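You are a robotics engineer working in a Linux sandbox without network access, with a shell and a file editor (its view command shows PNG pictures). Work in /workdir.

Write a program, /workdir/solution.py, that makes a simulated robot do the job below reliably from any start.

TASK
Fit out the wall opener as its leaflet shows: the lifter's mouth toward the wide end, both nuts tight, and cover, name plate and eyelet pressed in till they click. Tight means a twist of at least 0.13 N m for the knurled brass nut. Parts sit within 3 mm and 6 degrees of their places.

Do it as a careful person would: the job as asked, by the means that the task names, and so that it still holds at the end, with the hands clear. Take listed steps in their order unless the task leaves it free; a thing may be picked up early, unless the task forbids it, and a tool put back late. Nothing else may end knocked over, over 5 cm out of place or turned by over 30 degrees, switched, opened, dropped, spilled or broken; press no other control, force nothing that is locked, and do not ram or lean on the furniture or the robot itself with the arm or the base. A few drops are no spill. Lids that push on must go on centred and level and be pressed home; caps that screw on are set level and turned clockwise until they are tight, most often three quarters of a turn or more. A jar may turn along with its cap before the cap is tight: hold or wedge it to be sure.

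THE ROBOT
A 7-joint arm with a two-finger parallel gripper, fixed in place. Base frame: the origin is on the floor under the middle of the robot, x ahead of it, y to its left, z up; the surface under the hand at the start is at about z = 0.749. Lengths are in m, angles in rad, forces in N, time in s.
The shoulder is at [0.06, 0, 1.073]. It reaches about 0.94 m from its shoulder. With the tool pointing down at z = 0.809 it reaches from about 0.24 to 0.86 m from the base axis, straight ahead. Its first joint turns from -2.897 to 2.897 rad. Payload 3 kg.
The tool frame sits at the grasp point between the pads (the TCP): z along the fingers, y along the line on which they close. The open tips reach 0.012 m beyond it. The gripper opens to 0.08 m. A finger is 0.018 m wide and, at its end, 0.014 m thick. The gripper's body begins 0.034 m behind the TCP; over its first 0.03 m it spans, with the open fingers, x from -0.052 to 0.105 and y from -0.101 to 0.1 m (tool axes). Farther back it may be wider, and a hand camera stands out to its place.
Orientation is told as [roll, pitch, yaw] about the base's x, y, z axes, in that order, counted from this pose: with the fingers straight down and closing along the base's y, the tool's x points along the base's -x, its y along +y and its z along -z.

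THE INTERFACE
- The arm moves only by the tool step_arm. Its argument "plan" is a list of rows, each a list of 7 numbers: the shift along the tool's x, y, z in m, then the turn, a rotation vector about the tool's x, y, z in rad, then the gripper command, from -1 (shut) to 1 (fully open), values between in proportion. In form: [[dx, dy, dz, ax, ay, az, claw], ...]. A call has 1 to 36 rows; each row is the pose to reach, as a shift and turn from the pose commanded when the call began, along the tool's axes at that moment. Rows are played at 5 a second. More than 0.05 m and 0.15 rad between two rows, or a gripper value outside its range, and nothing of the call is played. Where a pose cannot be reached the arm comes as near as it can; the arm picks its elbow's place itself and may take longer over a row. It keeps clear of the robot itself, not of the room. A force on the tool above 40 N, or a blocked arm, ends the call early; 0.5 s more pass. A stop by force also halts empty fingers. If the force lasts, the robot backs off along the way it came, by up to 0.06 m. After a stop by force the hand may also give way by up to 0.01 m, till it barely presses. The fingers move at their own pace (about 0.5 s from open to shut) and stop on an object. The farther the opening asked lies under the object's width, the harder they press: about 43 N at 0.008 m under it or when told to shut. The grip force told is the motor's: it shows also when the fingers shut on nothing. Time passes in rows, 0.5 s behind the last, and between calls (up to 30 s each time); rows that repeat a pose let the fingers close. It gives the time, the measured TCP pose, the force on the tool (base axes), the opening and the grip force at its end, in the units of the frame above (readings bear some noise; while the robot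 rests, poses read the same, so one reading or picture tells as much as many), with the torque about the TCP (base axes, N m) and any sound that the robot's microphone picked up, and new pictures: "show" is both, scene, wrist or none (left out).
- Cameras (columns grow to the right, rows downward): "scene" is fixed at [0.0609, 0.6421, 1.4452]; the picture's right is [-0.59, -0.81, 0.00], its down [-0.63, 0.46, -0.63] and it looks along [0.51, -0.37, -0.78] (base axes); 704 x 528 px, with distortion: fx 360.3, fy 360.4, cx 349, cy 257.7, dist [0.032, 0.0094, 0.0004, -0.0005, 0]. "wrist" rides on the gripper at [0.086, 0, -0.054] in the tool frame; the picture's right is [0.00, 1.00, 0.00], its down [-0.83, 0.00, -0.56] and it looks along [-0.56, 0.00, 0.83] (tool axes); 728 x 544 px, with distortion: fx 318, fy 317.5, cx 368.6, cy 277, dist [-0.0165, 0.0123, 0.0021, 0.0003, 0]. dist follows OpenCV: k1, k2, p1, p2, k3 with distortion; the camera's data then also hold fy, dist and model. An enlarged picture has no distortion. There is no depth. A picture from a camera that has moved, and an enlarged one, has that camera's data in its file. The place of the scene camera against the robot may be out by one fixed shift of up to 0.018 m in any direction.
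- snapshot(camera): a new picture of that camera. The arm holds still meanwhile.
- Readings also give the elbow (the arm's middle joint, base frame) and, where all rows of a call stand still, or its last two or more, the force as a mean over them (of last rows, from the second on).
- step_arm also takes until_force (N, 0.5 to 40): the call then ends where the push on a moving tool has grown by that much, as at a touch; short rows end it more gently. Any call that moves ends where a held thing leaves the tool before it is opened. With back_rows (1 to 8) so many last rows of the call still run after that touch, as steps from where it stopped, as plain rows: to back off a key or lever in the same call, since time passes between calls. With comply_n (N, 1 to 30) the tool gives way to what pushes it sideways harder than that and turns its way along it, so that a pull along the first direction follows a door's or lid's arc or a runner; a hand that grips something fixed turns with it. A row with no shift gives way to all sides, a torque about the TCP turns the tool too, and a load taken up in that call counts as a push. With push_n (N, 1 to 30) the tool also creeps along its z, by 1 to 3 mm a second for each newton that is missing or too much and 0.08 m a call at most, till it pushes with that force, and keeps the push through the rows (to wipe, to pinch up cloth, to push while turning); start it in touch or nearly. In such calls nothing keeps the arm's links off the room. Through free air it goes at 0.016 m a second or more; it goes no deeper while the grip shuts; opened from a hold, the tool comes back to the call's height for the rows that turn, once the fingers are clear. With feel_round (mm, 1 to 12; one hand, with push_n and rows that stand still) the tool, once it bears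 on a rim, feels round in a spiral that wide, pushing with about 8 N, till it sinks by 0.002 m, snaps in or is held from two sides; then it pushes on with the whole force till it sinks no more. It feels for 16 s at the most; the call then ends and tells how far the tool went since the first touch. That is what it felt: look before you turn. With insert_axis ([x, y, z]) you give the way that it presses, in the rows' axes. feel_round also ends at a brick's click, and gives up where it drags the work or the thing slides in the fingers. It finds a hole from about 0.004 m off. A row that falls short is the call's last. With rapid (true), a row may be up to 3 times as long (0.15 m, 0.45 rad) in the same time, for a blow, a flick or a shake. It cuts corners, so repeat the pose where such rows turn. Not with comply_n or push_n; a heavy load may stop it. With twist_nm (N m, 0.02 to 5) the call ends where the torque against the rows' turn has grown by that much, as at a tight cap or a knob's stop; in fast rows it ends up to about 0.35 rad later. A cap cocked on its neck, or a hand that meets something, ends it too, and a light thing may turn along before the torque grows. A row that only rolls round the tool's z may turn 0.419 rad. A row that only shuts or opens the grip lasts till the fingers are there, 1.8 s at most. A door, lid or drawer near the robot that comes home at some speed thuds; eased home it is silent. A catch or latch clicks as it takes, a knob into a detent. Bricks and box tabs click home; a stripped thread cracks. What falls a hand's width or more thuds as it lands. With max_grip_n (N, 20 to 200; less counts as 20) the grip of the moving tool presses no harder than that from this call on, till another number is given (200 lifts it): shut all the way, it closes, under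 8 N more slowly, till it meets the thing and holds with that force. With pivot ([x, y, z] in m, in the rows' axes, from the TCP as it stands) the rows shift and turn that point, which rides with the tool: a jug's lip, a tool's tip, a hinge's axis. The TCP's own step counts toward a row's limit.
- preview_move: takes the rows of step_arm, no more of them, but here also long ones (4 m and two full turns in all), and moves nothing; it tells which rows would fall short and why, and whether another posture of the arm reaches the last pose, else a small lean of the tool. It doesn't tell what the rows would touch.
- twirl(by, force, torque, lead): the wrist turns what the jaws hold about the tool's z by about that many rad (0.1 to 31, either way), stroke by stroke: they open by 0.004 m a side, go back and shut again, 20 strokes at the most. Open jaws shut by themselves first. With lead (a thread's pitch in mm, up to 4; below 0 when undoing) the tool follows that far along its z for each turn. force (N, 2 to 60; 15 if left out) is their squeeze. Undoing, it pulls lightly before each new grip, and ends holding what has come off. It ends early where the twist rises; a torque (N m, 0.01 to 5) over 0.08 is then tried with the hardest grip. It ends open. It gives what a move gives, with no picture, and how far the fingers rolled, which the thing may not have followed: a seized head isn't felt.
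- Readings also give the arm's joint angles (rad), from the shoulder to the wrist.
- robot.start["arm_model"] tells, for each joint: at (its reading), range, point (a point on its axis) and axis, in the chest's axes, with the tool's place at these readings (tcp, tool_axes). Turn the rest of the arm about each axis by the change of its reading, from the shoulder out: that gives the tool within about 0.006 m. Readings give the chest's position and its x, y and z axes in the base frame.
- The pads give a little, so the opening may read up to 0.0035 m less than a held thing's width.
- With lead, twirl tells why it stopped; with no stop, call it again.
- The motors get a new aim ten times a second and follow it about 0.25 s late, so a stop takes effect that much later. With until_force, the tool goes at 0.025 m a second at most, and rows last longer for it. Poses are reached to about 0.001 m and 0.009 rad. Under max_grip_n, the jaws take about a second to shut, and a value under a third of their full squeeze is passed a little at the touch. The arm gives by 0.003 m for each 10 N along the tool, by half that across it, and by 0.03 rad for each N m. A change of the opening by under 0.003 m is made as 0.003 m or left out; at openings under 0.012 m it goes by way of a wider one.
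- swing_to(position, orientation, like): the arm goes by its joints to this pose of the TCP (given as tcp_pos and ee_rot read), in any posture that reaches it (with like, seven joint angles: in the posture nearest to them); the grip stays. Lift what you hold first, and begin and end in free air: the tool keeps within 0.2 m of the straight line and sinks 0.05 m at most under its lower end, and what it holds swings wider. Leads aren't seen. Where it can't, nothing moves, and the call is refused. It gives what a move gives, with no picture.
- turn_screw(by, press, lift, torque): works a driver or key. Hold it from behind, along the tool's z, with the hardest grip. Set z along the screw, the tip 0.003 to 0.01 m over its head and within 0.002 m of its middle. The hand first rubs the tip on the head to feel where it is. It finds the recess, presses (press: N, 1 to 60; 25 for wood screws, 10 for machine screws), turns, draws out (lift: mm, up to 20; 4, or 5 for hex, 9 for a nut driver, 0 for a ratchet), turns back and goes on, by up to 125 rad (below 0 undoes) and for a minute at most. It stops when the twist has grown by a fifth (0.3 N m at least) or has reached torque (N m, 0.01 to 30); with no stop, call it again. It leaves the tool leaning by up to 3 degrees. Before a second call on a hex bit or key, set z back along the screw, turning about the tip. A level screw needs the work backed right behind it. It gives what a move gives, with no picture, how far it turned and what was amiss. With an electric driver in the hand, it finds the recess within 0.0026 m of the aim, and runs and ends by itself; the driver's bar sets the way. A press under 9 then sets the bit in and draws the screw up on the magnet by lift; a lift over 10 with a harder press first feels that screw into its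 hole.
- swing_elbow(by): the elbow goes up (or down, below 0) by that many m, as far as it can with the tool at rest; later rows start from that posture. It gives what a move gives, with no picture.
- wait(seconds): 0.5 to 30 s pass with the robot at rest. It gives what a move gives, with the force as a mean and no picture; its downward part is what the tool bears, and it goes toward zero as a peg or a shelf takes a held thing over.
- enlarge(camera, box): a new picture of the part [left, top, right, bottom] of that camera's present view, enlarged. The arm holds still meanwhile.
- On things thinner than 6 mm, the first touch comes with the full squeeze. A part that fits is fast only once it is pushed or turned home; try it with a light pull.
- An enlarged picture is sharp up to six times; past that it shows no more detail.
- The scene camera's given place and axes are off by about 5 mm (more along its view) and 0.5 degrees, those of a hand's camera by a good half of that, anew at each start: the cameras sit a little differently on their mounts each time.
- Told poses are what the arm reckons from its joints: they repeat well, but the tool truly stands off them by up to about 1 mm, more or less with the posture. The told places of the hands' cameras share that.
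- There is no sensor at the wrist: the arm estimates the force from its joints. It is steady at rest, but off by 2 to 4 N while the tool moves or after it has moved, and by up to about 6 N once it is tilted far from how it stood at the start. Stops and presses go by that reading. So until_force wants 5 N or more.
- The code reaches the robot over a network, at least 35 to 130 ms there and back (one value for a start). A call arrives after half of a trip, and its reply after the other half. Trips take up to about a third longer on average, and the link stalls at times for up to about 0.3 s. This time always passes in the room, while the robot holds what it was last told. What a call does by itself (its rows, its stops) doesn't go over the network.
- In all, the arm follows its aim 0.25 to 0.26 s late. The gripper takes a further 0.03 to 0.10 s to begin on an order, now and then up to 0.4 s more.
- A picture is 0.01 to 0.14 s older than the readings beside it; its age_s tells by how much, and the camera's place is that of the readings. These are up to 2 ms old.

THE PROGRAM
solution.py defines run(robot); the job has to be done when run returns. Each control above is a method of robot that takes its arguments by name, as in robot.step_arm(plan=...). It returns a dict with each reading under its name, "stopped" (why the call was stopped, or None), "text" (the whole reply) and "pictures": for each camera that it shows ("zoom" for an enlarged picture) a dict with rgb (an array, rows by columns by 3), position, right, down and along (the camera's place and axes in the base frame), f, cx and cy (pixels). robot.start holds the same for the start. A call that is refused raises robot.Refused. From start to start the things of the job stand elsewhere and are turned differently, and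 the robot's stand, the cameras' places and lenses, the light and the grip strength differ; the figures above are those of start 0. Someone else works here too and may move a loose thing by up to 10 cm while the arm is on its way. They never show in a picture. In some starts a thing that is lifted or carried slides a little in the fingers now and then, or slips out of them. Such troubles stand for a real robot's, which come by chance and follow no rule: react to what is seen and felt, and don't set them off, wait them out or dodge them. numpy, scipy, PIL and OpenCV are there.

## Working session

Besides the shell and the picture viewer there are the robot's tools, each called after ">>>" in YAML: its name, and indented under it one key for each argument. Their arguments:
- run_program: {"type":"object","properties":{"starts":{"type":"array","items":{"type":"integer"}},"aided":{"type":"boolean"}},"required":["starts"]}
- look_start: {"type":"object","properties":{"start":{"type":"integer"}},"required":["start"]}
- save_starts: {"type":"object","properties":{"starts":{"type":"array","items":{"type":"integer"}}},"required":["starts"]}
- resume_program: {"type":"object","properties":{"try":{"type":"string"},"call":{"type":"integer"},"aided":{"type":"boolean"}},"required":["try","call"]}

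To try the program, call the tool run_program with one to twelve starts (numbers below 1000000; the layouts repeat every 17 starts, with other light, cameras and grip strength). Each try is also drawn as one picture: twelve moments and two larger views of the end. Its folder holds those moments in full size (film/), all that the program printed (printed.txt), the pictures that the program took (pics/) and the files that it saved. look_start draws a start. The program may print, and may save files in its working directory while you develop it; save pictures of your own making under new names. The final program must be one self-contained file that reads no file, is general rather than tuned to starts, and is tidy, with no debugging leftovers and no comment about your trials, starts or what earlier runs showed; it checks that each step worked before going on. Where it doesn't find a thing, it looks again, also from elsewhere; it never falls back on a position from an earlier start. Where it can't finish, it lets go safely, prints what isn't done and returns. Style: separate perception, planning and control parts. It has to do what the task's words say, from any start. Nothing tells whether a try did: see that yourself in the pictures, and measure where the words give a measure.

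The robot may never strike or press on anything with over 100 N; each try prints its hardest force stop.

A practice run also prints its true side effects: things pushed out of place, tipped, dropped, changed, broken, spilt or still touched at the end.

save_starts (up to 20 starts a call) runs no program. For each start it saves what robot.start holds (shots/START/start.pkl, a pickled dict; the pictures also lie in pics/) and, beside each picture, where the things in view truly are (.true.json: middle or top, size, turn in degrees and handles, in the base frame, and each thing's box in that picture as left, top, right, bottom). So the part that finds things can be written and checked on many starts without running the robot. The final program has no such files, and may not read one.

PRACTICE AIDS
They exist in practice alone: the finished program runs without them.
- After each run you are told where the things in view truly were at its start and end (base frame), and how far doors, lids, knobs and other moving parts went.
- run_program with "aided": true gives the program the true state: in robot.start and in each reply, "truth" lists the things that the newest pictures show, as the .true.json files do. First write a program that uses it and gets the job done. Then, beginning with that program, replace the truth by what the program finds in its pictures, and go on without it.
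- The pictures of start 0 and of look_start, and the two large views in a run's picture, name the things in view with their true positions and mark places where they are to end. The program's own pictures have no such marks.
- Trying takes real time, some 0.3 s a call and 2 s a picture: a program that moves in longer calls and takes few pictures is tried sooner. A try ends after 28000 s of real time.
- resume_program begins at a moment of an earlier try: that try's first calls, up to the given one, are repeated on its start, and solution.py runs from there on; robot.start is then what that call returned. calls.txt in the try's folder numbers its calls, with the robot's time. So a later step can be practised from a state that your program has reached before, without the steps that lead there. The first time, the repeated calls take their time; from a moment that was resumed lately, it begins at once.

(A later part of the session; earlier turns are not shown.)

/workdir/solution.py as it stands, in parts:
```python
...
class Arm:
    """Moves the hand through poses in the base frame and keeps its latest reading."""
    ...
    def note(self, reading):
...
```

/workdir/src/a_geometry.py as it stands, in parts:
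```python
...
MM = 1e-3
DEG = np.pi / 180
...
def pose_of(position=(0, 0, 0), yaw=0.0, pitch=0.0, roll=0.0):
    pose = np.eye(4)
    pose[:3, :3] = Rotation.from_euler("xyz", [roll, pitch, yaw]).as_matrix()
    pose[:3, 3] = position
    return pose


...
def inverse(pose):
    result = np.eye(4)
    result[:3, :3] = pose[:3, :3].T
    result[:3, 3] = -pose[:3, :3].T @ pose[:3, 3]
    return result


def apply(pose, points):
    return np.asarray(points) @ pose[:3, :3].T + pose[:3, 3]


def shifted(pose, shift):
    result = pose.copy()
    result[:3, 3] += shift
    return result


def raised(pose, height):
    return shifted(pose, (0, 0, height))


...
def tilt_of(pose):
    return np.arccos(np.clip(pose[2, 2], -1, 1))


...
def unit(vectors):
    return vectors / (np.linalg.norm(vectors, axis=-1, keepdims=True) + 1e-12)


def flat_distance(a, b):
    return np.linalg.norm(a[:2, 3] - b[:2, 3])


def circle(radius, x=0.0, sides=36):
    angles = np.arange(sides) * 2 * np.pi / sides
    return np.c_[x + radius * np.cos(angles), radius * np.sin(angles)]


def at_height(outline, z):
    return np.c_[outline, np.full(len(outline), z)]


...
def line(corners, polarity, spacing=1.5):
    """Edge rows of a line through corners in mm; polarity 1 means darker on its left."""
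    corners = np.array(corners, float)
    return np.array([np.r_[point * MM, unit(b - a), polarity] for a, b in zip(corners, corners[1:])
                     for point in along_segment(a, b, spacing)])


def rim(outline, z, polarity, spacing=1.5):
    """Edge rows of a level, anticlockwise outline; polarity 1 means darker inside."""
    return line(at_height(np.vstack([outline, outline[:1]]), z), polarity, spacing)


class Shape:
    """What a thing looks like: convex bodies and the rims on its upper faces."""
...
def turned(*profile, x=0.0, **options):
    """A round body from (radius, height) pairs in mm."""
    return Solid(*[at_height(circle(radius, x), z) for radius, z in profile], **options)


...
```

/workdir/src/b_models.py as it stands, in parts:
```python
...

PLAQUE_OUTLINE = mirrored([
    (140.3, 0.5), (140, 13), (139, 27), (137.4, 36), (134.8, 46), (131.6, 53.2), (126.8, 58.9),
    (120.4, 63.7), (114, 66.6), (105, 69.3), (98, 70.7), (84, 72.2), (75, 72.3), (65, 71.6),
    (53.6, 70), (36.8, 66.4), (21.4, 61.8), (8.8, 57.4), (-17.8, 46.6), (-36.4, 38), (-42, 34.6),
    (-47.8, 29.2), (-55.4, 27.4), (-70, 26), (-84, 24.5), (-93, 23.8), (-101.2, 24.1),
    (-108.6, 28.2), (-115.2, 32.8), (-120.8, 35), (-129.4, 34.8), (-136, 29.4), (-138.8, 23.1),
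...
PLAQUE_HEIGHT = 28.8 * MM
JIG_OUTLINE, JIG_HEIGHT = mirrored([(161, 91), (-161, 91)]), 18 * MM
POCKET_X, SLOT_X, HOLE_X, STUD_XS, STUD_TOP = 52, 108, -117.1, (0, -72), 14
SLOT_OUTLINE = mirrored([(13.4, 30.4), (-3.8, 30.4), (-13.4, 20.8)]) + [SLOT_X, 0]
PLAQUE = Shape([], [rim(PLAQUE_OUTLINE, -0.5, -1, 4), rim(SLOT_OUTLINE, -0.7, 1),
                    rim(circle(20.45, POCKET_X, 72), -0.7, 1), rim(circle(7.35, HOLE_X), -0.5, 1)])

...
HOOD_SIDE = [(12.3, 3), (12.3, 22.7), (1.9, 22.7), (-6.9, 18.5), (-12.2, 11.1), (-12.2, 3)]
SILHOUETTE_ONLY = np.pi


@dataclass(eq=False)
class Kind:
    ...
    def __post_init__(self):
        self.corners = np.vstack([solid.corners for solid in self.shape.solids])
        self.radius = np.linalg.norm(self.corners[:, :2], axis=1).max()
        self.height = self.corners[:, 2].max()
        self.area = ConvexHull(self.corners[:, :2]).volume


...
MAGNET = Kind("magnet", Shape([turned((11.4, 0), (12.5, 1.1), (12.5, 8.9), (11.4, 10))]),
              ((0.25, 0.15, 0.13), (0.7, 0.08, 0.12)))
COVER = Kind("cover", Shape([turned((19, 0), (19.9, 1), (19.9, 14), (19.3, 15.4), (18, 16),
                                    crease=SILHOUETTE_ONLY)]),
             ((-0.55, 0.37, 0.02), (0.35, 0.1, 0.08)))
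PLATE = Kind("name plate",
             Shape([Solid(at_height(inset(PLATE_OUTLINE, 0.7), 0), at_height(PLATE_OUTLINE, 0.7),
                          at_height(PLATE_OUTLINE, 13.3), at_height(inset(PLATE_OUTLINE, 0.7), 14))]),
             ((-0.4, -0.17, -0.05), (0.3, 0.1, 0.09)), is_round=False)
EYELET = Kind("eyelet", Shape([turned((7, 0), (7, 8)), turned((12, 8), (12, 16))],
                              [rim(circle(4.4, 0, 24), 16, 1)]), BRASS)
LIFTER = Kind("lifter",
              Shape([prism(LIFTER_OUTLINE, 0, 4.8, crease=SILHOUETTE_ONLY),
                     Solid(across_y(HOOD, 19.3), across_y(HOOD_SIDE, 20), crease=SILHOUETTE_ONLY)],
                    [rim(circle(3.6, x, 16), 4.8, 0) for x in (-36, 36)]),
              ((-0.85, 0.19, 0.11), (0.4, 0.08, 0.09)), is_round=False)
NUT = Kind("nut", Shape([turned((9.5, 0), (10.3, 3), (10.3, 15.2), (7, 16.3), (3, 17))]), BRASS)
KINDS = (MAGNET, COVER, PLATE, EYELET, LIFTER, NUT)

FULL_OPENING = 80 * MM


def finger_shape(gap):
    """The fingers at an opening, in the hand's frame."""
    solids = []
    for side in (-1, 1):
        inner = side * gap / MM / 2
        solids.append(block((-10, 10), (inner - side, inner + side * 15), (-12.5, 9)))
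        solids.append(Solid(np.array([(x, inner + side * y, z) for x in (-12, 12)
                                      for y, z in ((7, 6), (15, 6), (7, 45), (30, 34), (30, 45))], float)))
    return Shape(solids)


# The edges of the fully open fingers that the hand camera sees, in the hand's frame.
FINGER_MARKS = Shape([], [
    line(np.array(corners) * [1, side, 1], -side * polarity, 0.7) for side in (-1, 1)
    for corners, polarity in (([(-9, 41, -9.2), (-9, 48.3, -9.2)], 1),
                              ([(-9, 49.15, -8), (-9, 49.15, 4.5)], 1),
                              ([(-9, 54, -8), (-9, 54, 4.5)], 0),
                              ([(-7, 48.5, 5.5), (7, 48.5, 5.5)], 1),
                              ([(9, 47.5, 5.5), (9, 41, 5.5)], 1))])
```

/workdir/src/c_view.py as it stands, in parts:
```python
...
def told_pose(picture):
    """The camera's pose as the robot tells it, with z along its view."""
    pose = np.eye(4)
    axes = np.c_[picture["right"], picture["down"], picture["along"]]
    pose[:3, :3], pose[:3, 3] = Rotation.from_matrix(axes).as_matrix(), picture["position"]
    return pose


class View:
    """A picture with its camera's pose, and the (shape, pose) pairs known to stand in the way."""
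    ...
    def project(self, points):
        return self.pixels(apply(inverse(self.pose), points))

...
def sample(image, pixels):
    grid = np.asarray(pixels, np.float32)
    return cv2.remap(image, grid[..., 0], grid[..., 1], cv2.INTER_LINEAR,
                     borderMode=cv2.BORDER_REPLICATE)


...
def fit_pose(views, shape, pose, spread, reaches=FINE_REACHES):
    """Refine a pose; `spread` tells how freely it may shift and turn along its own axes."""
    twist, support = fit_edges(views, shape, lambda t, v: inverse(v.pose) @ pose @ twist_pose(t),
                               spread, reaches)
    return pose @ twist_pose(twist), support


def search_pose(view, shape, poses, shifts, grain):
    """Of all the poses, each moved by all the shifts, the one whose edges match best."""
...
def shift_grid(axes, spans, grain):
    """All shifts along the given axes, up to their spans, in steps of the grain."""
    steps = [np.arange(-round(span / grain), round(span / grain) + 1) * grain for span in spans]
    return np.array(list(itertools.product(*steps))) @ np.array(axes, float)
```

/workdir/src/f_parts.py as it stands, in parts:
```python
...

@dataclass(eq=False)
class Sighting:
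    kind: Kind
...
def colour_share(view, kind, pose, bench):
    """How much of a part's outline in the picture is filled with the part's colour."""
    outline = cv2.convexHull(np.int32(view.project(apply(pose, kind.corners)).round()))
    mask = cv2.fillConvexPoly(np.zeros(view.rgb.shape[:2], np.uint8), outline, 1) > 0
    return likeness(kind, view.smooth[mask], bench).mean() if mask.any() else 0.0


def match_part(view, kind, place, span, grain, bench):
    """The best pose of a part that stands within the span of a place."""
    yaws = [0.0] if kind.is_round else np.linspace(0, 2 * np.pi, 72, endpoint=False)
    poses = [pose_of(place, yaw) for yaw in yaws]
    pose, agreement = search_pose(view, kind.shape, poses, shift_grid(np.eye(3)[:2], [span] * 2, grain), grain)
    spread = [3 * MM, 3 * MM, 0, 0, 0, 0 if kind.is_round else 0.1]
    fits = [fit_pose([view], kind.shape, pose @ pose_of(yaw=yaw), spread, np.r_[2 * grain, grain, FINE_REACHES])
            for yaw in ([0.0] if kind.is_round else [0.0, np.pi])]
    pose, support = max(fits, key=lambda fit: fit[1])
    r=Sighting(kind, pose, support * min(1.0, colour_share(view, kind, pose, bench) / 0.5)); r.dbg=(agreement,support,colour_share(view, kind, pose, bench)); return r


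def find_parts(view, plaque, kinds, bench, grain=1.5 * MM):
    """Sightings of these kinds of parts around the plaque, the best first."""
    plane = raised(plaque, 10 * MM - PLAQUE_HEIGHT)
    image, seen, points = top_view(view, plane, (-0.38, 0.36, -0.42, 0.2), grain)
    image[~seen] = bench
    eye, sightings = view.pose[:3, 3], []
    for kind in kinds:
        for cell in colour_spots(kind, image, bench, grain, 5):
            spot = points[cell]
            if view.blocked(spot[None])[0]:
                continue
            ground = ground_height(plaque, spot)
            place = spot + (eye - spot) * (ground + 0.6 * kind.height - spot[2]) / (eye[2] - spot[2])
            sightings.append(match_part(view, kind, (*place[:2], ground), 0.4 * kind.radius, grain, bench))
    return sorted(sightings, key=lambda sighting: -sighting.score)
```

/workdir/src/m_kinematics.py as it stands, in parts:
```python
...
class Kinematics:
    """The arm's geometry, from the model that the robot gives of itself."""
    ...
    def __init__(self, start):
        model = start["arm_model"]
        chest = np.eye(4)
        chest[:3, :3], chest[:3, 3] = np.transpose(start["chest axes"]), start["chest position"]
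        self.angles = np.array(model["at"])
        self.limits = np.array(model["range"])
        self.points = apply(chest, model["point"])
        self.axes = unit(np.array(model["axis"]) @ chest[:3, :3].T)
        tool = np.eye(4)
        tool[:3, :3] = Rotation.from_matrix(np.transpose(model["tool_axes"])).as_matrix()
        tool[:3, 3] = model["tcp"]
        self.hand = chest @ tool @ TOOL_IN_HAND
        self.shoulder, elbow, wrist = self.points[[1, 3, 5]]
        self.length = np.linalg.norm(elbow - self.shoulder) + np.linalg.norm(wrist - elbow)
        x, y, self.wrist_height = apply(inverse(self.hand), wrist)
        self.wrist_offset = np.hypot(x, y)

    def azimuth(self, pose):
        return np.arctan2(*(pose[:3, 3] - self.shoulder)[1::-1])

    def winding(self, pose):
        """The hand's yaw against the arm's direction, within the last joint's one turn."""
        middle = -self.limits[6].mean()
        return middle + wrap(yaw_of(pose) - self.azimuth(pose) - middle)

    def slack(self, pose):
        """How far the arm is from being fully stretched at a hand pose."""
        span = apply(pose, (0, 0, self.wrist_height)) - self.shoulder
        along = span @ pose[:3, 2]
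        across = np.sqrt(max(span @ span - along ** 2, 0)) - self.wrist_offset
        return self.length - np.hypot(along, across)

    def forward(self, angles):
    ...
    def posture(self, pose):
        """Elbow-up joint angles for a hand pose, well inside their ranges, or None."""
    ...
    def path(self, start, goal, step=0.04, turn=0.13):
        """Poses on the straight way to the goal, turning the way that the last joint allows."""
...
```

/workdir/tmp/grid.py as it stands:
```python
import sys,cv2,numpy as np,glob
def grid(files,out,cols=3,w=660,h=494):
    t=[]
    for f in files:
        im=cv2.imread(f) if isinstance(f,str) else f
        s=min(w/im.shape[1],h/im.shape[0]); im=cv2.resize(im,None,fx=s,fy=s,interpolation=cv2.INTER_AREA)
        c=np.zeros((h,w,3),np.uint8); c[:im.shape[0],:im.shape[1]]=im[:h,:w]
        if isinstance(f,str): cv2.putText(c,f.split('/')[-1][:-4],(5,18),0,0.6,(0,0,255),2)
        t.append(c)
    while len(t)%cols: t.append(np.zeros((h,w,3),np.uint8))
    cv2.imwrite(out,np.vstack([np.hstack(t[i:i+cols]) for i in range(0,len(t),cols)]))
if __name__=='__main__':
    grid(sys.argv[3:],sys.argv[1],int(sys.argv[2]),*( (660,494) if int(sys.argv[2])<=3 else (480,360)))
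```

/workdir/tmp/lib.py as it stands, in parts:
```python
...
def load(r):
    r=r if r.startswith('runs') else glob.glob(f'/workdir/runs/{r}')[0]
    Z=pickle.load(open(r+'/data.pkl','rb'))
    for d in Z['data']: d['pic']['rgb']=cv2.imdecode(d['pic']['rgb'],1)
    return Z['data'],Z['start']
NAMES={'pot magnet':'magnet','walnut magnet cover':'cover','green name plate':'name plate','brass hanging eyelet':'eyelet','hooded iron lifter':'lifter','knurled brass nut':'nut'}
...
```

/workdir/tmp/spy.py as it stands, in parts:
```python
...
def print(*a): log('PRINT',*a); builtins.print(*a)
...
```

```bash
cd /workdir; python - <<'E'
s=open('src/f_parts.py').read()
i=s.index("    r=Sighting"); j=s.index("def find_parts")
s=s[:i]+'''    coloured = min(1.0, colour_share(view, kind, pose, bench) / 0.55)
    return Sighting(kind, pose, np.sqrt(max(agreement, 0) * support) * coloured)


def overlap(a, b):
    return flat_distance(a.pose, b.pose) < 0.75 * (a.kind.inner_radius + b.kind.inner_radius)


'''+s[j:]
s=s.replace('''    return sorted(sightings, key=lambda sighting: -sighting.score)
''','''    kept = []
    for sighting in sorted(sightings, key=lambda sighting: -sighting.score):
        if sighting.score > LIKELY and not any(overlap(sighting, other) for other in kept):
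            kept.append(sighting)
    return kept
''')
s=s.replace('''@dataclass(eq=False)
class Sighting''','''LIKELY = 0.36


@dataclass(eq=False)
class Sighting''')
open('src/f_parts.py','w').write(s)

s=open('src/b_models.py').read()
s=s.replace('''        self.area = ConvexHull(self.corners[:, :2]).volume
''','''        outline = ConvexHull(self.corners[:, :2])
        self.area, self.inner_radius = outline.volume, -outline.equations[:, 2].max()
''')
s=s.replace('''PLAQUE = Shape([], [rim(PLAQUE_OUTLINE, -0.5, -1, 4), rim(SLOT_OUTLINE, -0.7, 1),
                    rim(circle(20.45, POCKET_X, 72), -0.7, 1), rim(circle(7.35, HOLE_X), -0.5, 1)])''',
'''PLAQUE = Shape([turned((3, 0), (3, STUD_TOP), x=x, crease=SILHOUETTE_ONLY) for x in STUD_XS],
               [rim(PLAQUE_OUTLINE, -0.5, -1, 4), rim(SLOT_OUTLINE, -0.7, 1),
                rim(circle(20.45, POCKET_X, 72), -0.7, 1), rim(circle(7.35, HOLE_X), -0.5, 1)])''')
s=s.replace("SILHOUETTE_ONLY = np.pi\n","")
s=s.replace("PLAQUE_OUTLINE = mirrored","SILHOUETTE_ONLY = np.pi\n\nPLAQUE_OUTLINE = mirrored")
s=s.replace('''KINDS = (MAGNET, COVER, PLATE, EYELET, LIFTER, NUT)
''','''KINDS = (MAGNET, COVER, PLATE, EYELET, LIFTER, NUT)
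NUT_PITCH = 1 * MM


@dataclass(frozen=True)
class Seat:
    """A part's place on the plaque: the height of its underside as it enters, and at home."""
    name: str
    kind: Kind
    x: float
    mouth: float
    home: float

    def pose(self, plaque, height):
        return plaque @ pose_of((self.x, 0, height))


LEAFLET = [Seat(name, kind, x * MM, mouth * MM, home * MM) for name, kind, x, mouth, home in (
    ("magnet", MAGNET, POCKET_X, -5, -15),
    ("cover", COVER, POCKET_X, 0, -5),
    ("name plate", PLATE, SLOT_X, 0, -5),
    ("eyelet", EYELET, HOLE_X, 0, -8),
    ("lifter", LIFTER, np.mean(STUD_XS), STUD_TOP, 0),
    ("first nut", NUT, STUD_XS[0], STUD_TOP, 5.7),
    ("second nut", NUT, STUD_XS[1], STUD_TOP, 5.7))]
''')
open('src/b_models.py','w').write(s)
E
cat > src/g_eyes.py <<'E'


class Eyes:
    """Takes pictures with the hand camera, whose place on the hand it checks against the fingers."""

    def __init__(self, robot, arm):
        self.robot, self.arm = robot, arm
        self.lens = robot.start["pictures"]["wrist"]
        self.told_mount = self.mount = inverse(arm.pose) @ told_pose(self.lens)
        self.mount_support = 0.0

    def view(self, picture, blockers):
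        hand = self.arm.pose
        return View(picture, hand @ self.mount, [(finger_shape(self.arm.gap), hand), *blockers])

    def snapshot(self, blockers=()):
        return self.view(self.robot.snapshot(camera="wrist")["pictures"]["wrist"], blockers)

    def enlarged(self, points):
        """An enlarged picture that takes in these points."""
        whole = View(self.lens, self.arm.pose @ self.mount)
        size = np.array(whole.rgb.shape[1::-1])
        pixels = np.clip(whole.project(points), 0, size)
        half = size / 2 * np.clip((np.ptp(pixels, axis=0) / size).max(), 1 / 6, 1)
        middle = np.clip((pixels.min(0) + pixels.max(0)) / 2, half, size - half)
        box = np.r_[middle - half, middle + half].round().astype(int).tolist()
        return self.robot.enlarge(camera="wrist", box=box)["pictures"]["zoom"]

    def zoom(self, centre, radius, blockers=()):
        around = radius * np.vstack([np.eye(3), -np.eye(3)]) @ (self.arm.pose @ self.mount)[:3, :3].T
        return self.view(self.enlarged(centre + around[[0, 1, 3, 4]]), blockers)

    def calibrate(self):
        """Find the camera's place on the hand from a picture of the open fingers."""
        marks = FINGER_MARKS.rims[:, :3]
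        picture = self.enlarged(apply(self.arm.pose, np.vstack([marks * 1.25, marks * 0.8])))
        view = View(picture, self.told_mount)
        shifts = shift_grid(np.eye(3), [7 * MM] * 3, 0.7 * MM)
        fingers, _ = search_pose(view, FINGER_MARKS, [np.eye(4)], shifts, 0.7 * MM)
        fingers, support = fit_pose([view], FINGER_MARKS, fingers, [2 * MM] * 3 + [0] * 3)
        if support > max(self.mount_support, 0.4):
            self.mount, self.mount_support = inverse(fingers) @ self.told_mount, support
E
cat > src/n_terrain.py <<'E'


def box_points(xs, ys, zs, spacing):
    """Points all over the faces of a box, in mm."""
    steps = [np.linspace(low, high, int(np.ceil(abs(high - low) / spacing)) + 1) for low, high in (xs, ys, zs)]
    points = np.array(list(itertools.product(*steps)))
    return points[np.isin(points[:, 0], xs) | np.isin(points[:, 1], ys) | np.isin(points[:, 2], zs)]


TIP_LENGTH, TIP_HALF_WIDTH, TIP_THICKNESS = 12.2 * MM, 9 * MM, 14 * MM


@functools.cache
def hand_points(opening, room=0.0):
    """Points on the hand at an opening; the wider parts carry a margin, and `room` adds more."""
    inner, extra = opening / MM / 2, room / MM
    boxes = []
    for side in (-1, 1):
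        boxes.append(((-9 - extra, 9 + extra), (side * inner, side * (inner + 14 + extra)), (-12.2, 6), 2))
        for bottom, top, out in ((6, 15, 18), (15, 25, 23), (25, 34, 28)):
            boxes.append(((-11 - extra, 11 + extra), (side * inner, side * (inner + out + extra)), (bottom, top), 5))
    margin = 5 + 3 * extra
    for x0, x1, y, z0, z1 in ((-32, 32, 102, 34, 90), (-36, 36, 110, 90, 125), (0, 52, 25, 34, 100),
                              (-107, -32, 22, 36, 90), (-55, 55, 55, 100, 240)):
        boxes.append(((x0 - margin, x1 + margin), (-y - margin, y + margin), (z0 - margin, z1), 10))
    points = np.vstack([box_points(*box) for box in boxes])
    return points[(points[:, 2] > -12) | (np.abs(points[:, 0]) <= 9)] * MM


class Terrain:
    """A map of how high things stand around the plaque, each grown by its uncertainty."""

    GRAIN, SPAN = 0.5 * MM, 0.6

    def __init__(self, plaque, standing, things):
        """`standing` are points on unknown things; `things` are (shape, pose, margin)."""
        self.origin = plaque[:2, 3] - self.SPAN
        self.table = plaque[2, 3] - PLAQUE_HEIGHT
        self.heights = np.full([round(2 * self.SPAN / self.GRAIN)] * 2, self.table, np.float32)
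        for outline, height in ((JIG_OUTLINE, JIG_HEIGHT), (PLAQUE_OUTLINE, PLAQUE_HEIGHT)):
            cells = self.cells(apply(plaque, at_height(outline, 0) * MM))
            cv2.fillPoly(self.heights, [cells], self.table + height)
            cv2.polylines(self.heights, [cells], True, self.table + height, round(4 * MM / self.GRAIN))
        unknown = np.zeros_like(self.heights)
        for point in standing[standing[:, 2].argsort()]:
            cv2.circle(unknown, self.cells(point).tolist(), round(6 * MM / self.GRAIN), point[2] + 4 * MM, -1)
        np.maximum(self.heights, unknown, out=self.heights)
        for shape, pose, margin in [(PLAQUE, plaque, 1.5 * MM), *things]:
            for solid in shape.solids:
                self.add(solid, pose, margin)

    def cells(self, points):
        return np.clip(np.round((points[..., :2] - self.origin) / self.GRAIN), 0,
                       len(self.heights) - 1).astype(np.int32)

    def add(self, solid, pose, margin):
        corners = apply(pose, solid.corners)
        (x0, y0), (x1, y1) = self.cells(np.array([corners.min(0) - margin, corners.max(0) + margin]))
        places = self.origin + self.GRAIN * np.dstack(np.meshgrid(np.arange(x0, x1 + 1), np.arange(y0, y1 + 1)))
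        planes = solid.planes @ inverse(pose)
        rise = np.where(np.abs(planes[:, 2]) < 1e-6, 1e-6, planes[:, 2])
        levels = -(places @ planes[:, :2].T + planes[:, 3]) / rise
        top, bottom = levels[..., rise > 0].min(2), levels[..., rise < 0].max(2)
        disc = cv2.getStructuringElement(cv2.MORPH_ELLIPSE, [2 * round(margin / self.GRAIN) + 1] * 2)
        patch = self.heights[y0:y1 + 1, x0:x1 + 1]
        np.maximum(patch, cv2.dilate(np.float32(np.where(top > bottom, top, 0)), disc), out=patch)

    def spare(self, points):
        """How far these points could all sink before one meets something; below 0 if one does."""
        cells = self.cells(points)
        return (points[:, 2] - self.heights[cells[:, 1], cells[:, 0]]).min()
E
cat > src/o_planner.py <<'E'


@dataclass(frozen=True)
class Grip:
    """How the fingers take a part: the width between them and the height of their tips over its
    underside; the hand's yaw and the TCP's place on the part; and how unwelcome this grip is."""
    width: float
    tips: float
    yaw: float = 0.0
    x: float = 0.0
    y: float = 0.0
    cost: float = 0.0

    def hand(self, lean):
        """The hand's pose in the part's frame, leaning about the line on which the fingers close."""
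        height = self.tips + TIP_LENGTH * np.cos(lean) + TIP_HALF_WIDTH * abs(np.sin(lean))
        return pose_of((self.x, self.y, height), self.yaw, lean)

    @property
    def opening(self):
        return self.width + 11 * MM


GRIPS = {
    MAGNET: [Grip(25 * MM, 5.8 * MM)],
    COVER: [Grip(39.8 * MM, 7.5 * MM)],
    PLATE: [Grip(26 * MM, 7.5 * MM, yaw, y=y, cost=abs(y) / 0.01)
            for yaw in (-np.pi / 2, np.pi / 2) for y in (0, -0.01, 0.01)]
    + [Grip(60 * MM, 7.5 * MM, yaw, x=4 * MM, cost=0.8) for yaw in (0, np.pi)],
    EYELET: [Grip(24 * MM, 9.5 * MM)],
    LIFTER: [Grip(40 * MM, 7.5 * MM, yaw, x=2 * MM) for yaw in (0, np.pi)],
    NUT: [Grip(20.6 * MM, 7.5 * MM)],
}
LEANS = np.array([0, 8, -8, 15, -15, 22, 29, 36, 43]) * DEG
STROKE_OPENING = 27 * MM


@dataclass
class Transfer:
    """Hand poses that take a part and hold it at its goal."""
    grip: Grip
    pick: np.ndarray
    place: np.ndarray


@dataclass
class Stroke:
    """A clockwise turn of the hand about a nut, from the hand pose `start`."""
    start: np.ndarray
    angle: float
    cost: float


class Planner:
    """Chooses grips and routes that the arm can reach and that keep the hand off everything."""

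    LEAST_SLACK, EASY_SLACK = 5 * MM, 35 * MM
    WRIST = box_points((-1, 1), (-1, 1), (-1, 1), 0.4)

    def __init__(self, kinematics, terrain):
        self.kinematics, self.terrain = kinematics, terrain

    def spare(self, pose, opening, room=0.0):
        hand = apply(pose, hand_points(round(opening, 3), room))
        return self.terrain.spare(np.vstack([hand, self.kinematics.wrist(pose) + 0.07 * unit(self.WRIST)]))

    def cost(self, pose, opening):
        """How unwelcome a hand pose is; infinite if it is out of reach or meets something."""
        slack = self.kinematics.slack(pose)
        if slack < self.LEAST_SLACK or not self.kinematics.can_wind(pose) or self.spare(pose, opening) < 0:
            return np.inf
        return max(0.0, self.EASY_SLACK - slack) / 0.01 + 1.2 * (self.spare(pose, opening, 3 * MM) < 0)

    def holds(self, kind, grip, lean, pose):
        """The (cost, hand pose) pairs that can hold a part at a pose."""
        yaws = np.arange(0, 360, 10) * DEG if kind.is_round else [0.0]
        hands = [pose @ pose_of(yaw=yaw) @ grip.hand(lean) for yaw in yaws]
        costs = [self.cost(hand, grip.opening) for hand in hands]
        return [(cost, hand) for cost, hand in zip(costs, hands) if np.isfinite(cost)]

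    def transfer(self, kind, source, places):
        """The best way to take a part at `source`; places(grip, lean) lists holds at its goal."""
        options = []
        for grip, lean in itertools.product(GRIPS[kind], LEANS):
            awkward = grip.cost + abs(lean) / (6 if kind is MAGNET else 12) / DEG
            if options and awkward > min(option[0] for option in options) + 1:
                continue
            for (cost1, pick), (cost2, place) in itertools.product(self.holds(kind, grip, lean, source),
                                                                   places(grip, lean)):
                turn = abs(self.kinematics.winding(pick) - self.kinematics.winding(place))
                options.append((awkward + cost1 + cost2 + 0.2 * turn, Transfer(grip, pick, place)))
        for _, transfer in sorted(options, key=lambda option: option[0])[:200]:
            if all(self.kinematics.posture(pose) is not None for pose in (transfer.pick, transfer.place)):
                return transfer
        return None

    def strokes(self, nut, lean, step=2 * DEG):
        """The strokes by which the open hand can turn about a nut at this pose."""
        hand = GRIPS[NUT][0].hand(lean)
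        low, high = self.kinematics.windings
        yaws = self.kinematics.azimuth(nut) + np.arange(high - step, low, -step)
        poses = [pose_of(nut[:3, 3], yaw) @ hand for yaw in yaws]
        slacks = [self.kinematics.slack(pose) for pose in poses]
        free = [slack > 2 * self.LEAST_SLACK and self.spare(pose, STROKE_OPENING) >= 0
                for pose, slack in zip(poses, slacks)]
        strokes = []
        for is_free, run in itertools.groupby(range(len(poses)), free.__getitem__):
            run = list(run)[:round(70 * DEG / step) + 1]
            if is_free and len(run) * step > 16 * DEG and all(
                    self.kinematics.posture(poses[k]) is not None for k in (run[0], run[-1])):
                angle = (len(run) - 1) * step
                strain = max(0.0, self.EASY_SLACK - min(slacks[k] for k in run)) / 0.02
                strokes.append(Stroke(poses[run[0]], angle, 180 * DEG / angle + strain))
        return strokes

    def best_stroke(self, nut):
        options = [(stroke.cost + abs(lean) / (12 * DEG), stroke)
                   for lean in LEANS for stroke in self.strokes(nut, lean)]
        return min(options, key=lambda option: option[0])[1] if options else None

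    def route(self, start, goal, opening, load):
        """Poses from above the start to above the goal, as low as is clear for the hand and for
        `load`, points in the hand's frame."""
        level = max(start[2, 3], goal[2, 3])
        start, goal = raised(start, level - start[2, 3]), raised(goal, level - goal[2, 3])
        options = []
        for share in (None, 0.0, 0.3, 0.7, 1.0):
            corners = [start, goal]
            if share is not None:
                place = start[:3, 3] + share * (goal[:3, 3] - start[:3, 3])
                corners[1:1] = [shifted(pose, place - pose[:3, 3]) for pose in (start, goal)]
            poses = [start] + [pose for a, b in zip(corners, corners[1:])
                               for pose in self.kinematics.path(a, b, 8 * MM, 0.06)]
            spare = min(min(self.spare(pose, opening, 2 * MM), self.terrain.spare(apply(pose, load)))
                        for pose in poses)
            lift = max(0.0, 10 * MM - spare)
            short = max(0.0, 3 * MM - min(self.kinematics.slack(raised(pose, lift)) for pose in poses))
            options.append((lift + 20 * short + 0.1 * MM * len(poses), [raised(pose, lift) for pose in corners]))
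        return min(options, key=lambda option: option[0])[1]
E
python - <<'E'
s=open('/workdir/src/m_kinematics.py').read()
s=s.replace('''        self.wrist_offset = np.hypot(x, y)
''','''        self.wrist_offset = np.hypot(x, y)
        self.windings = -self.limits[6, ::-1] + np.array([2, -2]) * self.JOINT_MARGIN
''')
s=s.replace('''    def slack(self, pose):
        """How far the arm is from being fully stretched at a hand pose."""
        span = apply(pose, (0, 0, self.wrist_height)) - self.shoulder
        along = span @ pose[:3, 2]
        across = np.sqrt(max(span @ span - along ** 2, 0)) - self.wrist_offset
        return self.length - np.hypot(along, across)
''','''    def can_wind(self, pose):
        return self.windings[0] < self.winding(pose) < self.windings[1]

    def wrist(self, pose):
        """The place of the wrist joint, which stands off the hand's axis toward the shoulder."""
        on_axis = apply(pose, (0, 0, self.wrist_height))
        back = self.shoulder - on_axis
        return on_axis + self.wrist_offset * unit(back - (back @ pose[:3, 2]) * pose[:3, 2])

    def slack(self, pose):
        """How far the arm is from being fully stretched at a hand pose."""
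        return self.length - np.linalg.norm(self.wrist(pose) - self.shoulder)
''')
open('/workdir/src/m_kinematics.py','w').write(s)
E
cat > tmp/t12.py <<'E'
from lib import *
import time
KN={k.name:k for k in KINDS}
def layout(i):
    s=pickle.load(open(f'/workdir/shots/{i}/start.pkl','rb'))
    T=[]
    for f in glob.glob(f'/workdir/shots/{i}/pics/*.true.json'):
        j=json.load(open(f)); j=j if isinstance(j,list) else j.get('things',j)
        for t in j:
            if not any(t['name']==u['name'] and t.get('centre')==u.get('centre') for u in T): T.append(t)
    p=[t for t in T if t['name']=='opener plaque'][0]; P=pose_of((*p['centre'][:2],0.7688),p['yaw']*DEG)
    loose=[Sighting(KN[NAMES[t['name']]],pose_of((*t['centre'][:2],0.74),t['yaw']*DEG),1) for t in T if t['name'] in NAMES]
    st=[]
    for t in T:
        if t['name'] not in NAMES and t['name'] not in('opener plaque','leaflet') and 'centre' in t and 'size' in t:
            a,b,c=np.array(t['size'])*500; pts=box_points((-a,a),(-b,b),(c-1,c),6)*MM
            st.append(apply(pose_of(t['centre'],t.get('yaw',0)*DEG),pts))
    return s,P,loose,np.vstack(st)
if __name__=='__main__':
  for i in range(17):
    s,P,loose,st=layout(i); K=Kinematics(s); out=[]; fitted=[]; t0=time.time()
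    for seat in LEAFLET:
        c=[x for x in loose if x.kind is seat.kind]
        if not c: out.append(seat.name[:3]+' unseen'); fitted.append(seat); continue
        x=c[0]; loose.remove(x)
        T=Terrain(P,st,[(o.kind.shape,o.pose,3*MM) for o in loose]+[(f.kind.shape,f.pose(P,f.home),1*MM) for f in fitted])
        pl=Planner(K,T); goal=seat.pose(P,max(seat.home,-5*MM) if seat.kind is MAGNET else seat.home)
        if seat.kind is NUT: places=lambda g,l:[(k.cost,k.start) for k in pl.strokes(goal,l)]
        else: places=lambda g,l:pl.holds(seat.kind,g,l,goal)
        tr=pl.transfer(seat.kind,x.pose,places)
        if tr is None: out.append(seat.name[:3]+' NONE')
        else:
            load_=apply(inverse(tr.pick)@x.pose,seat.kind.corners)
            r=pl.route(tr.pick,raised(tr.place,0.02),tr.grip.width,load_)
            o='%s L%.0f s%.0f/%.0f h%.0f'%(seat.name[:3],tilt_of(tr.pick)/DEG,K.slack(tr.pick)*1e3,K.slack(tr.place)*1e3,(r[0][2,3]-tr.pick[2,3])*1e3)
            if seat.kind is NUT: b=pl.best_stroke(goal); o+=' st%.0f@%.0f'%(b.angle/DEG,tilt_of(b.start)/DEG)
            out.append(o)
        fitted.append(seat)
    print(i,'%.0fs'%(time.time()-t0),' | '.join(out),flush=True)
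E
cd tmp; python t12.py
```

```text
Traceback (most recent call last):
  File "/workdir/tmp/t12.py", line 21, in <module>
    s,P,loose,st=layout(i); K=Kinematics(s); out=[]; fitted=[]; t0=time.time()
                 ~~~~~~^^^
  File "/workdir/tmp/t12.py", line 11, in layout
    p=[t for t in T if t['name']=='opener plaque'][0]; P=pose_of((*p['centre'][:2],0.7688),p['yaw']*DEG)
      ~~~~~~~~~~~~~~~~~~~~~~~~~~~~~~~~~~~~~~~~~~~~^^^
IndexError: list index out of range
```

```bash
cd /workdir; ls -R shots/0 | head; python -c "
import json,glob
f=glob.glob('shots/0/**/*scene*.true.json',recursive=True)[0]; j=json.load(open(f)); print(type(j), str(j)[:900])"
```

```text
shots/0:
pics
start.pkl

shots/0/pics:
000_scene.json
000_scene.png
000_scene.true.json
000_wrist.json
000_wrist.png
<class 'dict'> {'time_s': 0.0, 'things': [{'name': 'pot magnet', 'centre': [0.297, 0.403, 0.745], 'size': [0.025, 0.025, 0.01], 'yaw': 110.0, 'tilt': 0, 'foot_top_z': [0.74, 0.75], 'box': [369, 338, 381, 352]}, {'name': 'hooded iron lifter', 'centre': [0.342, 0.674, 0.752], 'size': [0.096, 0.042, 0.024], 'yaw': -149.0, 'tilt': 0, 'foot_top_z': [0.74, 0.764], 'box': [219, 393, 267, 425]}, {'name': 'walnut magnet cover', 'centre': [0.305, 0.309, 0.748], 'size': [0.04, 0.04, 0.016], 'yaw': -168.0, 'tilt': 0, 'foot_top_z': [0.74, 0.756], 'box': [398, 308, 417, 327]}, {'name': 'green name plate', 'centre': [0.412, 0.479, 0.747], 'size': [0.026, 0.06, 0.014], 'yaw': -25.0, 'tilt': 0, 'foot_top_z': [0.74, 0.754], 'box': [299, 314, 328, 332]}, {'name': 'brass hanging eyelet', 'centre': [0.355, 0.505, 0.748], 'size': [0.024, 0.024, 0.016], 'yaw': 86.0, 'tilt': 0, 'foot_top_z': [0.74, 0.756], 'box': [311, 343, 3
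```

```bash
cd /workdir/tmp; python - <<'E'
s=open('t12.py').read()
s=s.replace("p=[t for t in T if t['name']=='opener plaque'][0]; P=pose_of((*p['centre'][:2],0.7688),p['yaw']*DEG)","p=PL[i]; P=pose_of((*p[:2],0.7688),(p[2] if len(p)>2 else -90)*DEG)")
s=s.replace("def layout","PL={0:(.53,.46),2:(.53,.46),9:(.53,.46),14:(.53,.46),1:(.53,.41),5:(.53,.51),3:(.63,.46),6:(.63,.46),11:(.63,.46),7:(.58,.56),8:(.63,.56),10:(.58,.51),13:(.58,.51),16:(.58,.51),4:(.615,.559,-45),12:(.44,.63,0),15:(.39,.68,0)}\ndef layout")
open('t12.py','w').write(s)
E
python t12.py
```

```text
0 3s mag L0 s325/178 h44 | cov L8 s371/151 h44 | nam NONE | eye L0 s212/58 h41 | lif L0 s70/120 h49 | fir L0 s317/145 h55 st64@0 | sec L0 s257/93 h54 st70@0
1 3s mag L8 s24/235 h53 | cov NONE | nam L0 s358/244 h44 | eye L0 s329/96 h41 | lif NONE | fir L0 s436/179 h55 st62@0 | sec NONE
2 3s mag L0 s345/178 h44 | cov L0 s396/179 h44 | nam L0 s295/213 h44 | eye L0 s233/58 h41 | lif NONE | fir L0 s240/145 h55 st64@0 | sec L0 s176/93 h55 st70@0Traceback (most recent call last):
  File "/workdir/tmp/t12.py", line 22, in <module>
    s,P,loose,st=layout(i); K=Kinematics(s); out=[]; fitted=[]; t0=time.time()
                 ~~~~~~^^^
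  File "/workdir/tmp/t12.py", line 19, in layout
    return s,P,loose,np.vstack(st)
                     ~~~~~~~~~^^^^
    return _nx.concatenate(arrs, 0, dtype=dtype, casting=casting)
           ~~~~~~~~~~~~~~~^^^^^^^^^^^^^^^^^^^^^^^^^^^^^^^^^^^^^^^
ValueError: need at least one array to concatenate
```

```bash
cd /workdir/tmp; python - <<'E'
s=open('t12.py').read()
i=s.index("    st=[]"); j=s.index("    return s,P")
s=s[:i]+'''    st=[apply(P,box_points((x-4.5,x+4.5),(y-l,y+l),(h-30,h-29),5)*MM) for x,y,l,h in ((255,-145,88,131),(300,-167,65,73),(255,35,65,73),(300,13,88,131))]
'''+s[j:]
open('t12.py','w').write(s)
E
cat > t13.py <<'E'
from t12 import *
ims=[]
for i in (0,1,2):
    s,P,loose,st=layout(i); print(i,[(x.kind.name,x.pose[:2,3]) for x in loose])
    T=Terrain(P,st,[(o.kind.shape,o.pose,3*MM) for o in loose])
    h=(np.sqrt(np.clip(T.heights-0.74,0,1)/0.14)*255).clip(0,255).astype(np.uint8)
    ims.append(cv2.applyColorMap(h[500:1900,500:1600][::-1],cv2.COLORMAP_TURBO))
grid(ims,'a.png',3,550,700)
E
python t13.py; python t12.py
```

```text
0 [('magnet', array([0.297, 0.403])), ('lifter', array([0.342, 0.674])), ('cover', array([0.305, 0.309])), ('name plate', array([0.412, 0.479])), ('eyelet', array([0.355, 0.505])), ('nut', array([0.372, 0.36 ])), ('nut', array([0.356, 0.449]))]
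1 [('magnet', array([0.563, 0.623])), ('lifter', array([0.364, 0.464])), ('cover', array([0.303, 0.205])), ('name plate', array([0.313, 0.357])), ('eyelet', array([0.375, 0.341])), ('nut', array([0.288, 0.267])), ('nut', array([0.383, 0.215]))]
2 [('magnet', array([0.367, 0.324])), ('lifter', array([0.355, 0.597])), ('cover', array([0.301, 0.311])), ('name plate', array([0.306, 0.434])), ('eyelet', array([0.313, 0.503])), ('nut', array([0.367, 0.463])), ('nut', array([0.41 , 0.513]))]
0 3s mag L0 s325/178 h44 | cov L8 s371/151 h44 | nam NONE | eye L0 s212/58 h41 | lif L0 s70/120 h49 | fir L0 s317/145 h55 st64@0 | sec L0 s257/93 h54 st70@0
1 2s mag L8 s24/235 h53 | cov NONE | nam L0 s358/244 h44 | eye L0 s329/96 h41 | lif NONE | fir L0 s436/179 h55 st62@0 | sec NONE
2 2s mag L0 s345/178 h44 | cov L0 s396/179 h44 | nam L0 s295/213 h44 | eye L0 s233/58 h41 | lif NONE | fir L0 s240/145 h55 st64@0 | sec L0 s176/93 h55 st70@0
3 2s mag NONE | cov L0 s169/101 h44 | nam L0 s269/134 h44 | eye L15 s131/37 h41 | lif L8 s51/65 h49 | fir L0 s118/71 h55 st62@0 | sec L0 s328/24 h59 st70@0
4 2s mag L8 s220/38 h44 | cov L8 s177/36 h44 | nam L8 s242/34 h44 | eye L8 s54/32 h41 | lif L0 s165/14 h49 | fir L0 s170/16 h55 st60@0 | sec L0 s130/12 h62 st70@0
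5 3s mag L0 s318/145 h44 | cov L8 s362/147 h97 | nam L0 s109/185 h50 | eye L8 s248/42 h42 | lif L0 s223/84 h53 | fir L0 s280/110 h55 st62@0 | sec L0 s295/55 h62 st70@0
6 3s mag NONE | cov L0 s195/101 h44 | nam L0 s307/134 h44 | eye L15 s127/36 h41 | lif L0 s168/49 h49 | fir L0 s225/71 h55 st62@0 | sec L0 s329/24 h61 st70@0
7 2s mag L8 s32/101 h44 | cov L8 s221/47 h95 | nam L0 s179/115 h44 | eye L36 s162/31 h41 | lif L8 s107/33 h49 | fir L0 s221/39 h55 st62@0 | sec L15 s260/10 h90 st64@15
8 1s mag L0 s196/39 h44 | cov L22 s277/44 h89 | nam NONE | eye L36 s102/6 h41 | lif L15 s156/14 h53 | fir L15 s8/20 h62 st52@8 | sec L22 s285/15 h55 st24@22
9 2s mag L0 s96/178 h44 | cov L8 s320/151 h95 | nam L0 s360/216 h44 | eye L0 s160/58 h41 | lif L0 s208/120 h49 | fir L0 s285/145 h55 st64@0 | sec NONE
10 2s mag NONE | cov L0 s271/109 h44 | nam L0 s132/146 h49 | eye L15 s260/34 h41 | lif L8 s34/69 h49 | fir L0 s150/75 h55 st64@0 | sec NONE
11 3s mag NONE | cov L0 s302/101 h44 | nam L0 s202/134 h44 | eye L29 s39/66 h41 | lif L0 s70/49 h53 | fir L0 s260/71 h55 st62@0 | sec L0 s94/24 h55 st70@0
12 3s mag L0 s175/38 h44 | cov L0 s112/38 h44 | nam L15 s298/42 h50 | eye L0 s204/119 h41 | lif L0 s259/84 h49 | fir L0 s141/68 h54 st62@0 | sec L0 s179/102 h54 st70@0
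13 2s mag L0 s229/108 h44 | cov L8 s297/81 h44 | nam L0 s184/144 h44 | eye L15 s130/34 h41 | lif NONE | fir L0 s137/75 h55 st64@0 | sec L0 s212/23 h55 st70@0
14 3s mag L0 s300/179 h44 | cov NONE | nam L0 s221/214 h44 | eye NONE | lif L0 s184/121 h53 | fir L0 s142/145 h62 st64@0 | sec L0 s364/94 h60 st70@0
15 4s mag L0 s109/22 h53 | cov L8 s115/35 h44 | nam L15 s260/33 h44 | eye L0 s214/89 h41 | lif L0 s316/61 h53 | fir L0 s170/48 h55 st62@0 | sec L0 s256/76 h55 st70@0
16 3s mag L0 s92/109 h44 | cov L0 s308/109 h44 | nam L0 s173/146 h44 | eye L15 s48/34 h41 | lif NONE | fir L15 s6/63 h62 st64@0 | sec L8 s251/26 h95 st70@0
```

View /workdir/tmp/a.png

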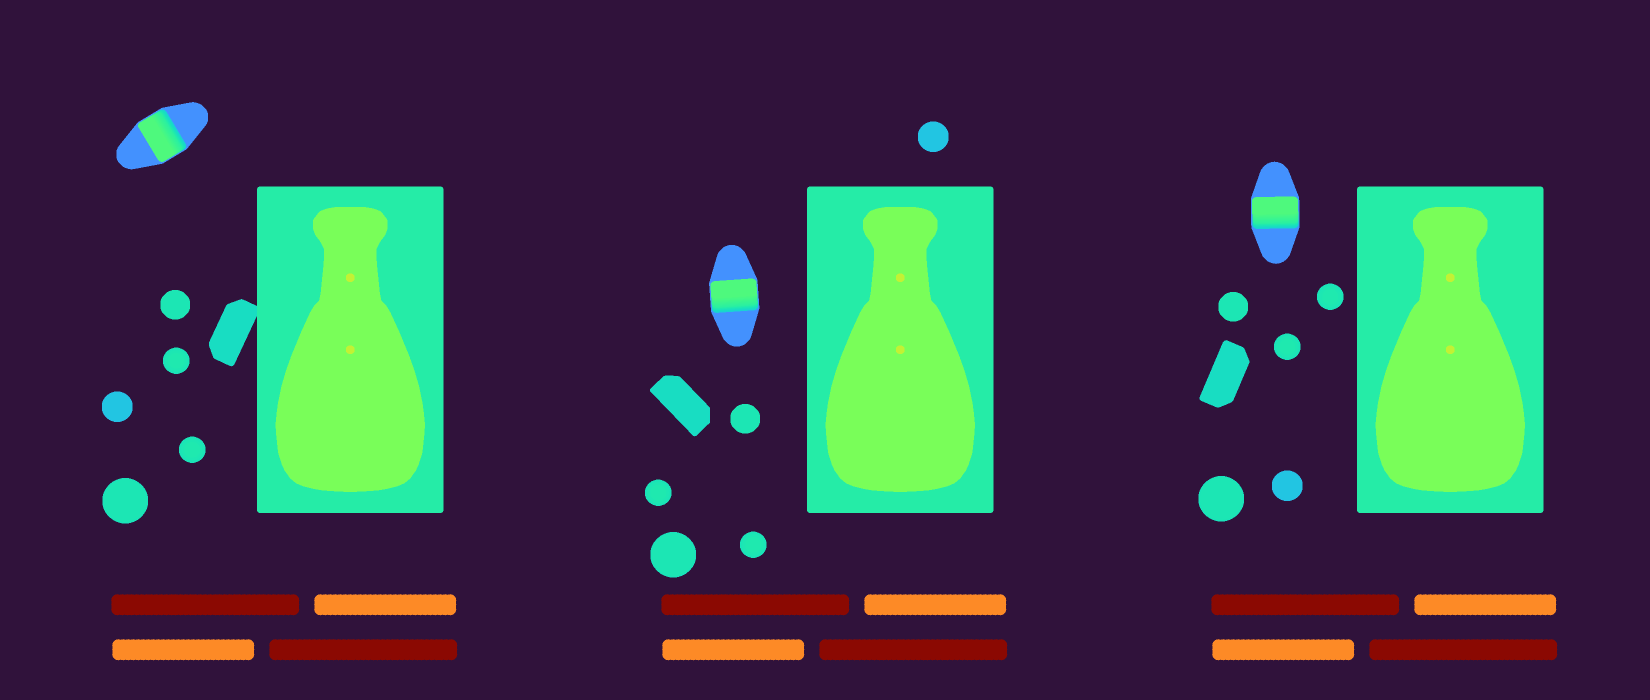

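```bash
cd /workdir; cat > tmp/run2.py <<'E'

def run(robot):
    a=Arm(robot); K=a.kinematics
    sc=robot.start['pictures']['scene']; C=told_pose(sc); v=View(sc,C)
    for name,axis,loc in (('y',1,(0.40,0.36,1.17)),('y',-1,(0.40,0.36,1.17)),('x',1,(0.40,0.36,1.17)),('x',-1,(0.40,0.36,1.17))):
        c=np.array(loc); d=unit(C[:3,3]-c); z=unit(np.array([0,0,1.])-d*d[2])
        R=np.c_[np.cross(axis*d,z),axis*d,z] if name=='y' else np.c_[axis*d,np.cross(z,axis*d),z]
        H=np.eye(4); H[:3,:3]=R; H[:3,3]=c-z*0.06
        try:
            a.note(robot.swing_to(position=H[:3,3].tolist(),orientation=Rotation.from_matrix(R).as_euler('xyz').tolist()))
        except robot.Refused: continue
        u=v.project(c); h=85
        robot.enlarge(camera='scene',box=[int(u[0]-h*1.333),int(max(0,u[1]-h)),int(u[0]+h*1.333),int(u[1]+h)])
E
cat src/[a-p]_*.py tmp/run2.py tmp/spy.py > solution.py
```

```text
(no output)
```

>>> run_program:
  starts: [0]

```text
start 0: the program ran to its end; ended at 14 s after 8 calls; force stops 0; side effects: none; picture: runs/015_start0/film.png
truly, at the start (base frame, m): pot magnet middle [0.297, 0.403, 0.745], turned 110.0 degrees; hooded iron lifter middle [0.342, 0.674, 0.752], turned -149.0 degrees; walnut magnet cover middle [0.305, 0.309, 0.748], turned -168.0 degrees; green name plate middle [0.412, 0.479, 0.747], turned -25.0 degrees; brass hanging eyelet middle [0.355, 0.505, 0.748], turned 86.0 degrees; knurled brass nut middle [0.372, 0.36, 0.748], turned -114.0 degrees; knurled brass nut middle [0.356, 0.449, 0.748], turned 123.0 degrees; caddy end panel middle [0.385, 0.205, 0.808], turned 0.0 degrees; caddy cross divider middle [0.363, 0.16, 0.779], turned 0.0 degrees; pine slat middle [0.45, 0.04, 0.758], turned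 -90.0 degrees; pine slat middle [0.45, 0.078, 0.758], turned -90.0 degrees; walnut slat middle [0.45, 0.003, 0.758], turned -90.0 degrees; caddy end panel middle [0.543, 0.16, 0.808], turned 0.0 degrees; pine slat middle [0.45, 0.115, 0.758], turned -90.0 degrees; walnut slat middle [0.45, -0.035, 0.758], turned -90.0 degrees; pine slat middle [0.45, -0.072, 0.758], turned -90.0 degrees
truly, at the end (base frame, m): pot magnet middle [0.297, 0.403, 0.745], turned 110.0 degrees; hooded iron lifter middle [0.342, 0.674, 0.752], turned -149.0 degrees; walnut magnet cover middle [0.305, 0.309, 0.748], turned -168.0 degrees; green name plate middle [0.412, 0.479, 0.747], turned -25.0 degrees; brass hanging eyelet middle [0.355, 0.505, 0.748], turned 86.0 degrees; knurled brass nut middle [0.372, 0.36, 0.748], turned -114.0 degrees; knurled brass nut middle [0.356, 0.449, 0.748], turned 123.0 degrees; caddy end panel middle [0.385, 0.205, 0.808], turned 0.0 degrees; opener plaque middle [0.53, 0.46, 0.766], turned -90.0 degrees; caddy cross divider middle [0.363, 0.16, 0.779], turned 0.0 degrees; caddy end panel middle [0.543, 0.16, 0.808], turned 0.0 degrees; caddy cross divider middle [0.565, 0.205, 0.779], turned 0.0 degrees
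```

```bash
cd /workdir/tmp; cat > t14.py <<'E'
from lib import *
D,s=load('015_start0'); ims=[]
for i,d in enumerate(D):
    H=hand(d); v=View(d['pic'],told_pose(d['pic']))
    ax=np.eye(3)[0] if abs(unit(v.pose[:3,3]-H[:3,3])@H[:3,1])>0.7 else np.eye(3)[1]
    us=np.arange(-130,130,0.3); zs=np.arange(190,-30,-0.3)
    U,Z=np.meshgrid(us,zs); pts=(U[...,None]*ax+Z[...,None]*np.eye(3)[2])*MM
    im=sample(v.rgb,v.project(apply(H,pts)))[...,::-1].copy()
    for u in range(-120,130,20):
        x=int((u+130)/0.3); cv2.line(im,(x,0),(x,im.shape[0]),(0,0,255) if u==0 else (255,150,0),1); cv2.putText(im,str(u),(x+2,14),0,0.45,(0,0,255),1)
    for z in range(-20,190,20):
        y=int((190-z)/0.3); cv2.line(im,(0,y),(im.shape[1],y),(0,0,255) if z==0 else (255,150,0),1); cv2.putText(im,str(z),(2,y-2),0,0.45,(0,0,255),1)
    ims.append(im); print(np.linalg.norm(v.pose[:3,3]-H[:3,3]), apply(inverse(H),v.pose[:3,3]))
grid(ims,'a.png',2,867,734)
E
python t14.py
```

```text
0.522420453274946 [-0.0000125   0.51890097  0.06053851]
0.5231433551140643 [ 0.00062443 -0.51967055  0.06017554]
0.5234460239604463 [ 0.51998433 -0.00031066  0.06009938]
0.5230422353883097 [-0.51937518  0.00214964  0.0617898 ]
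```

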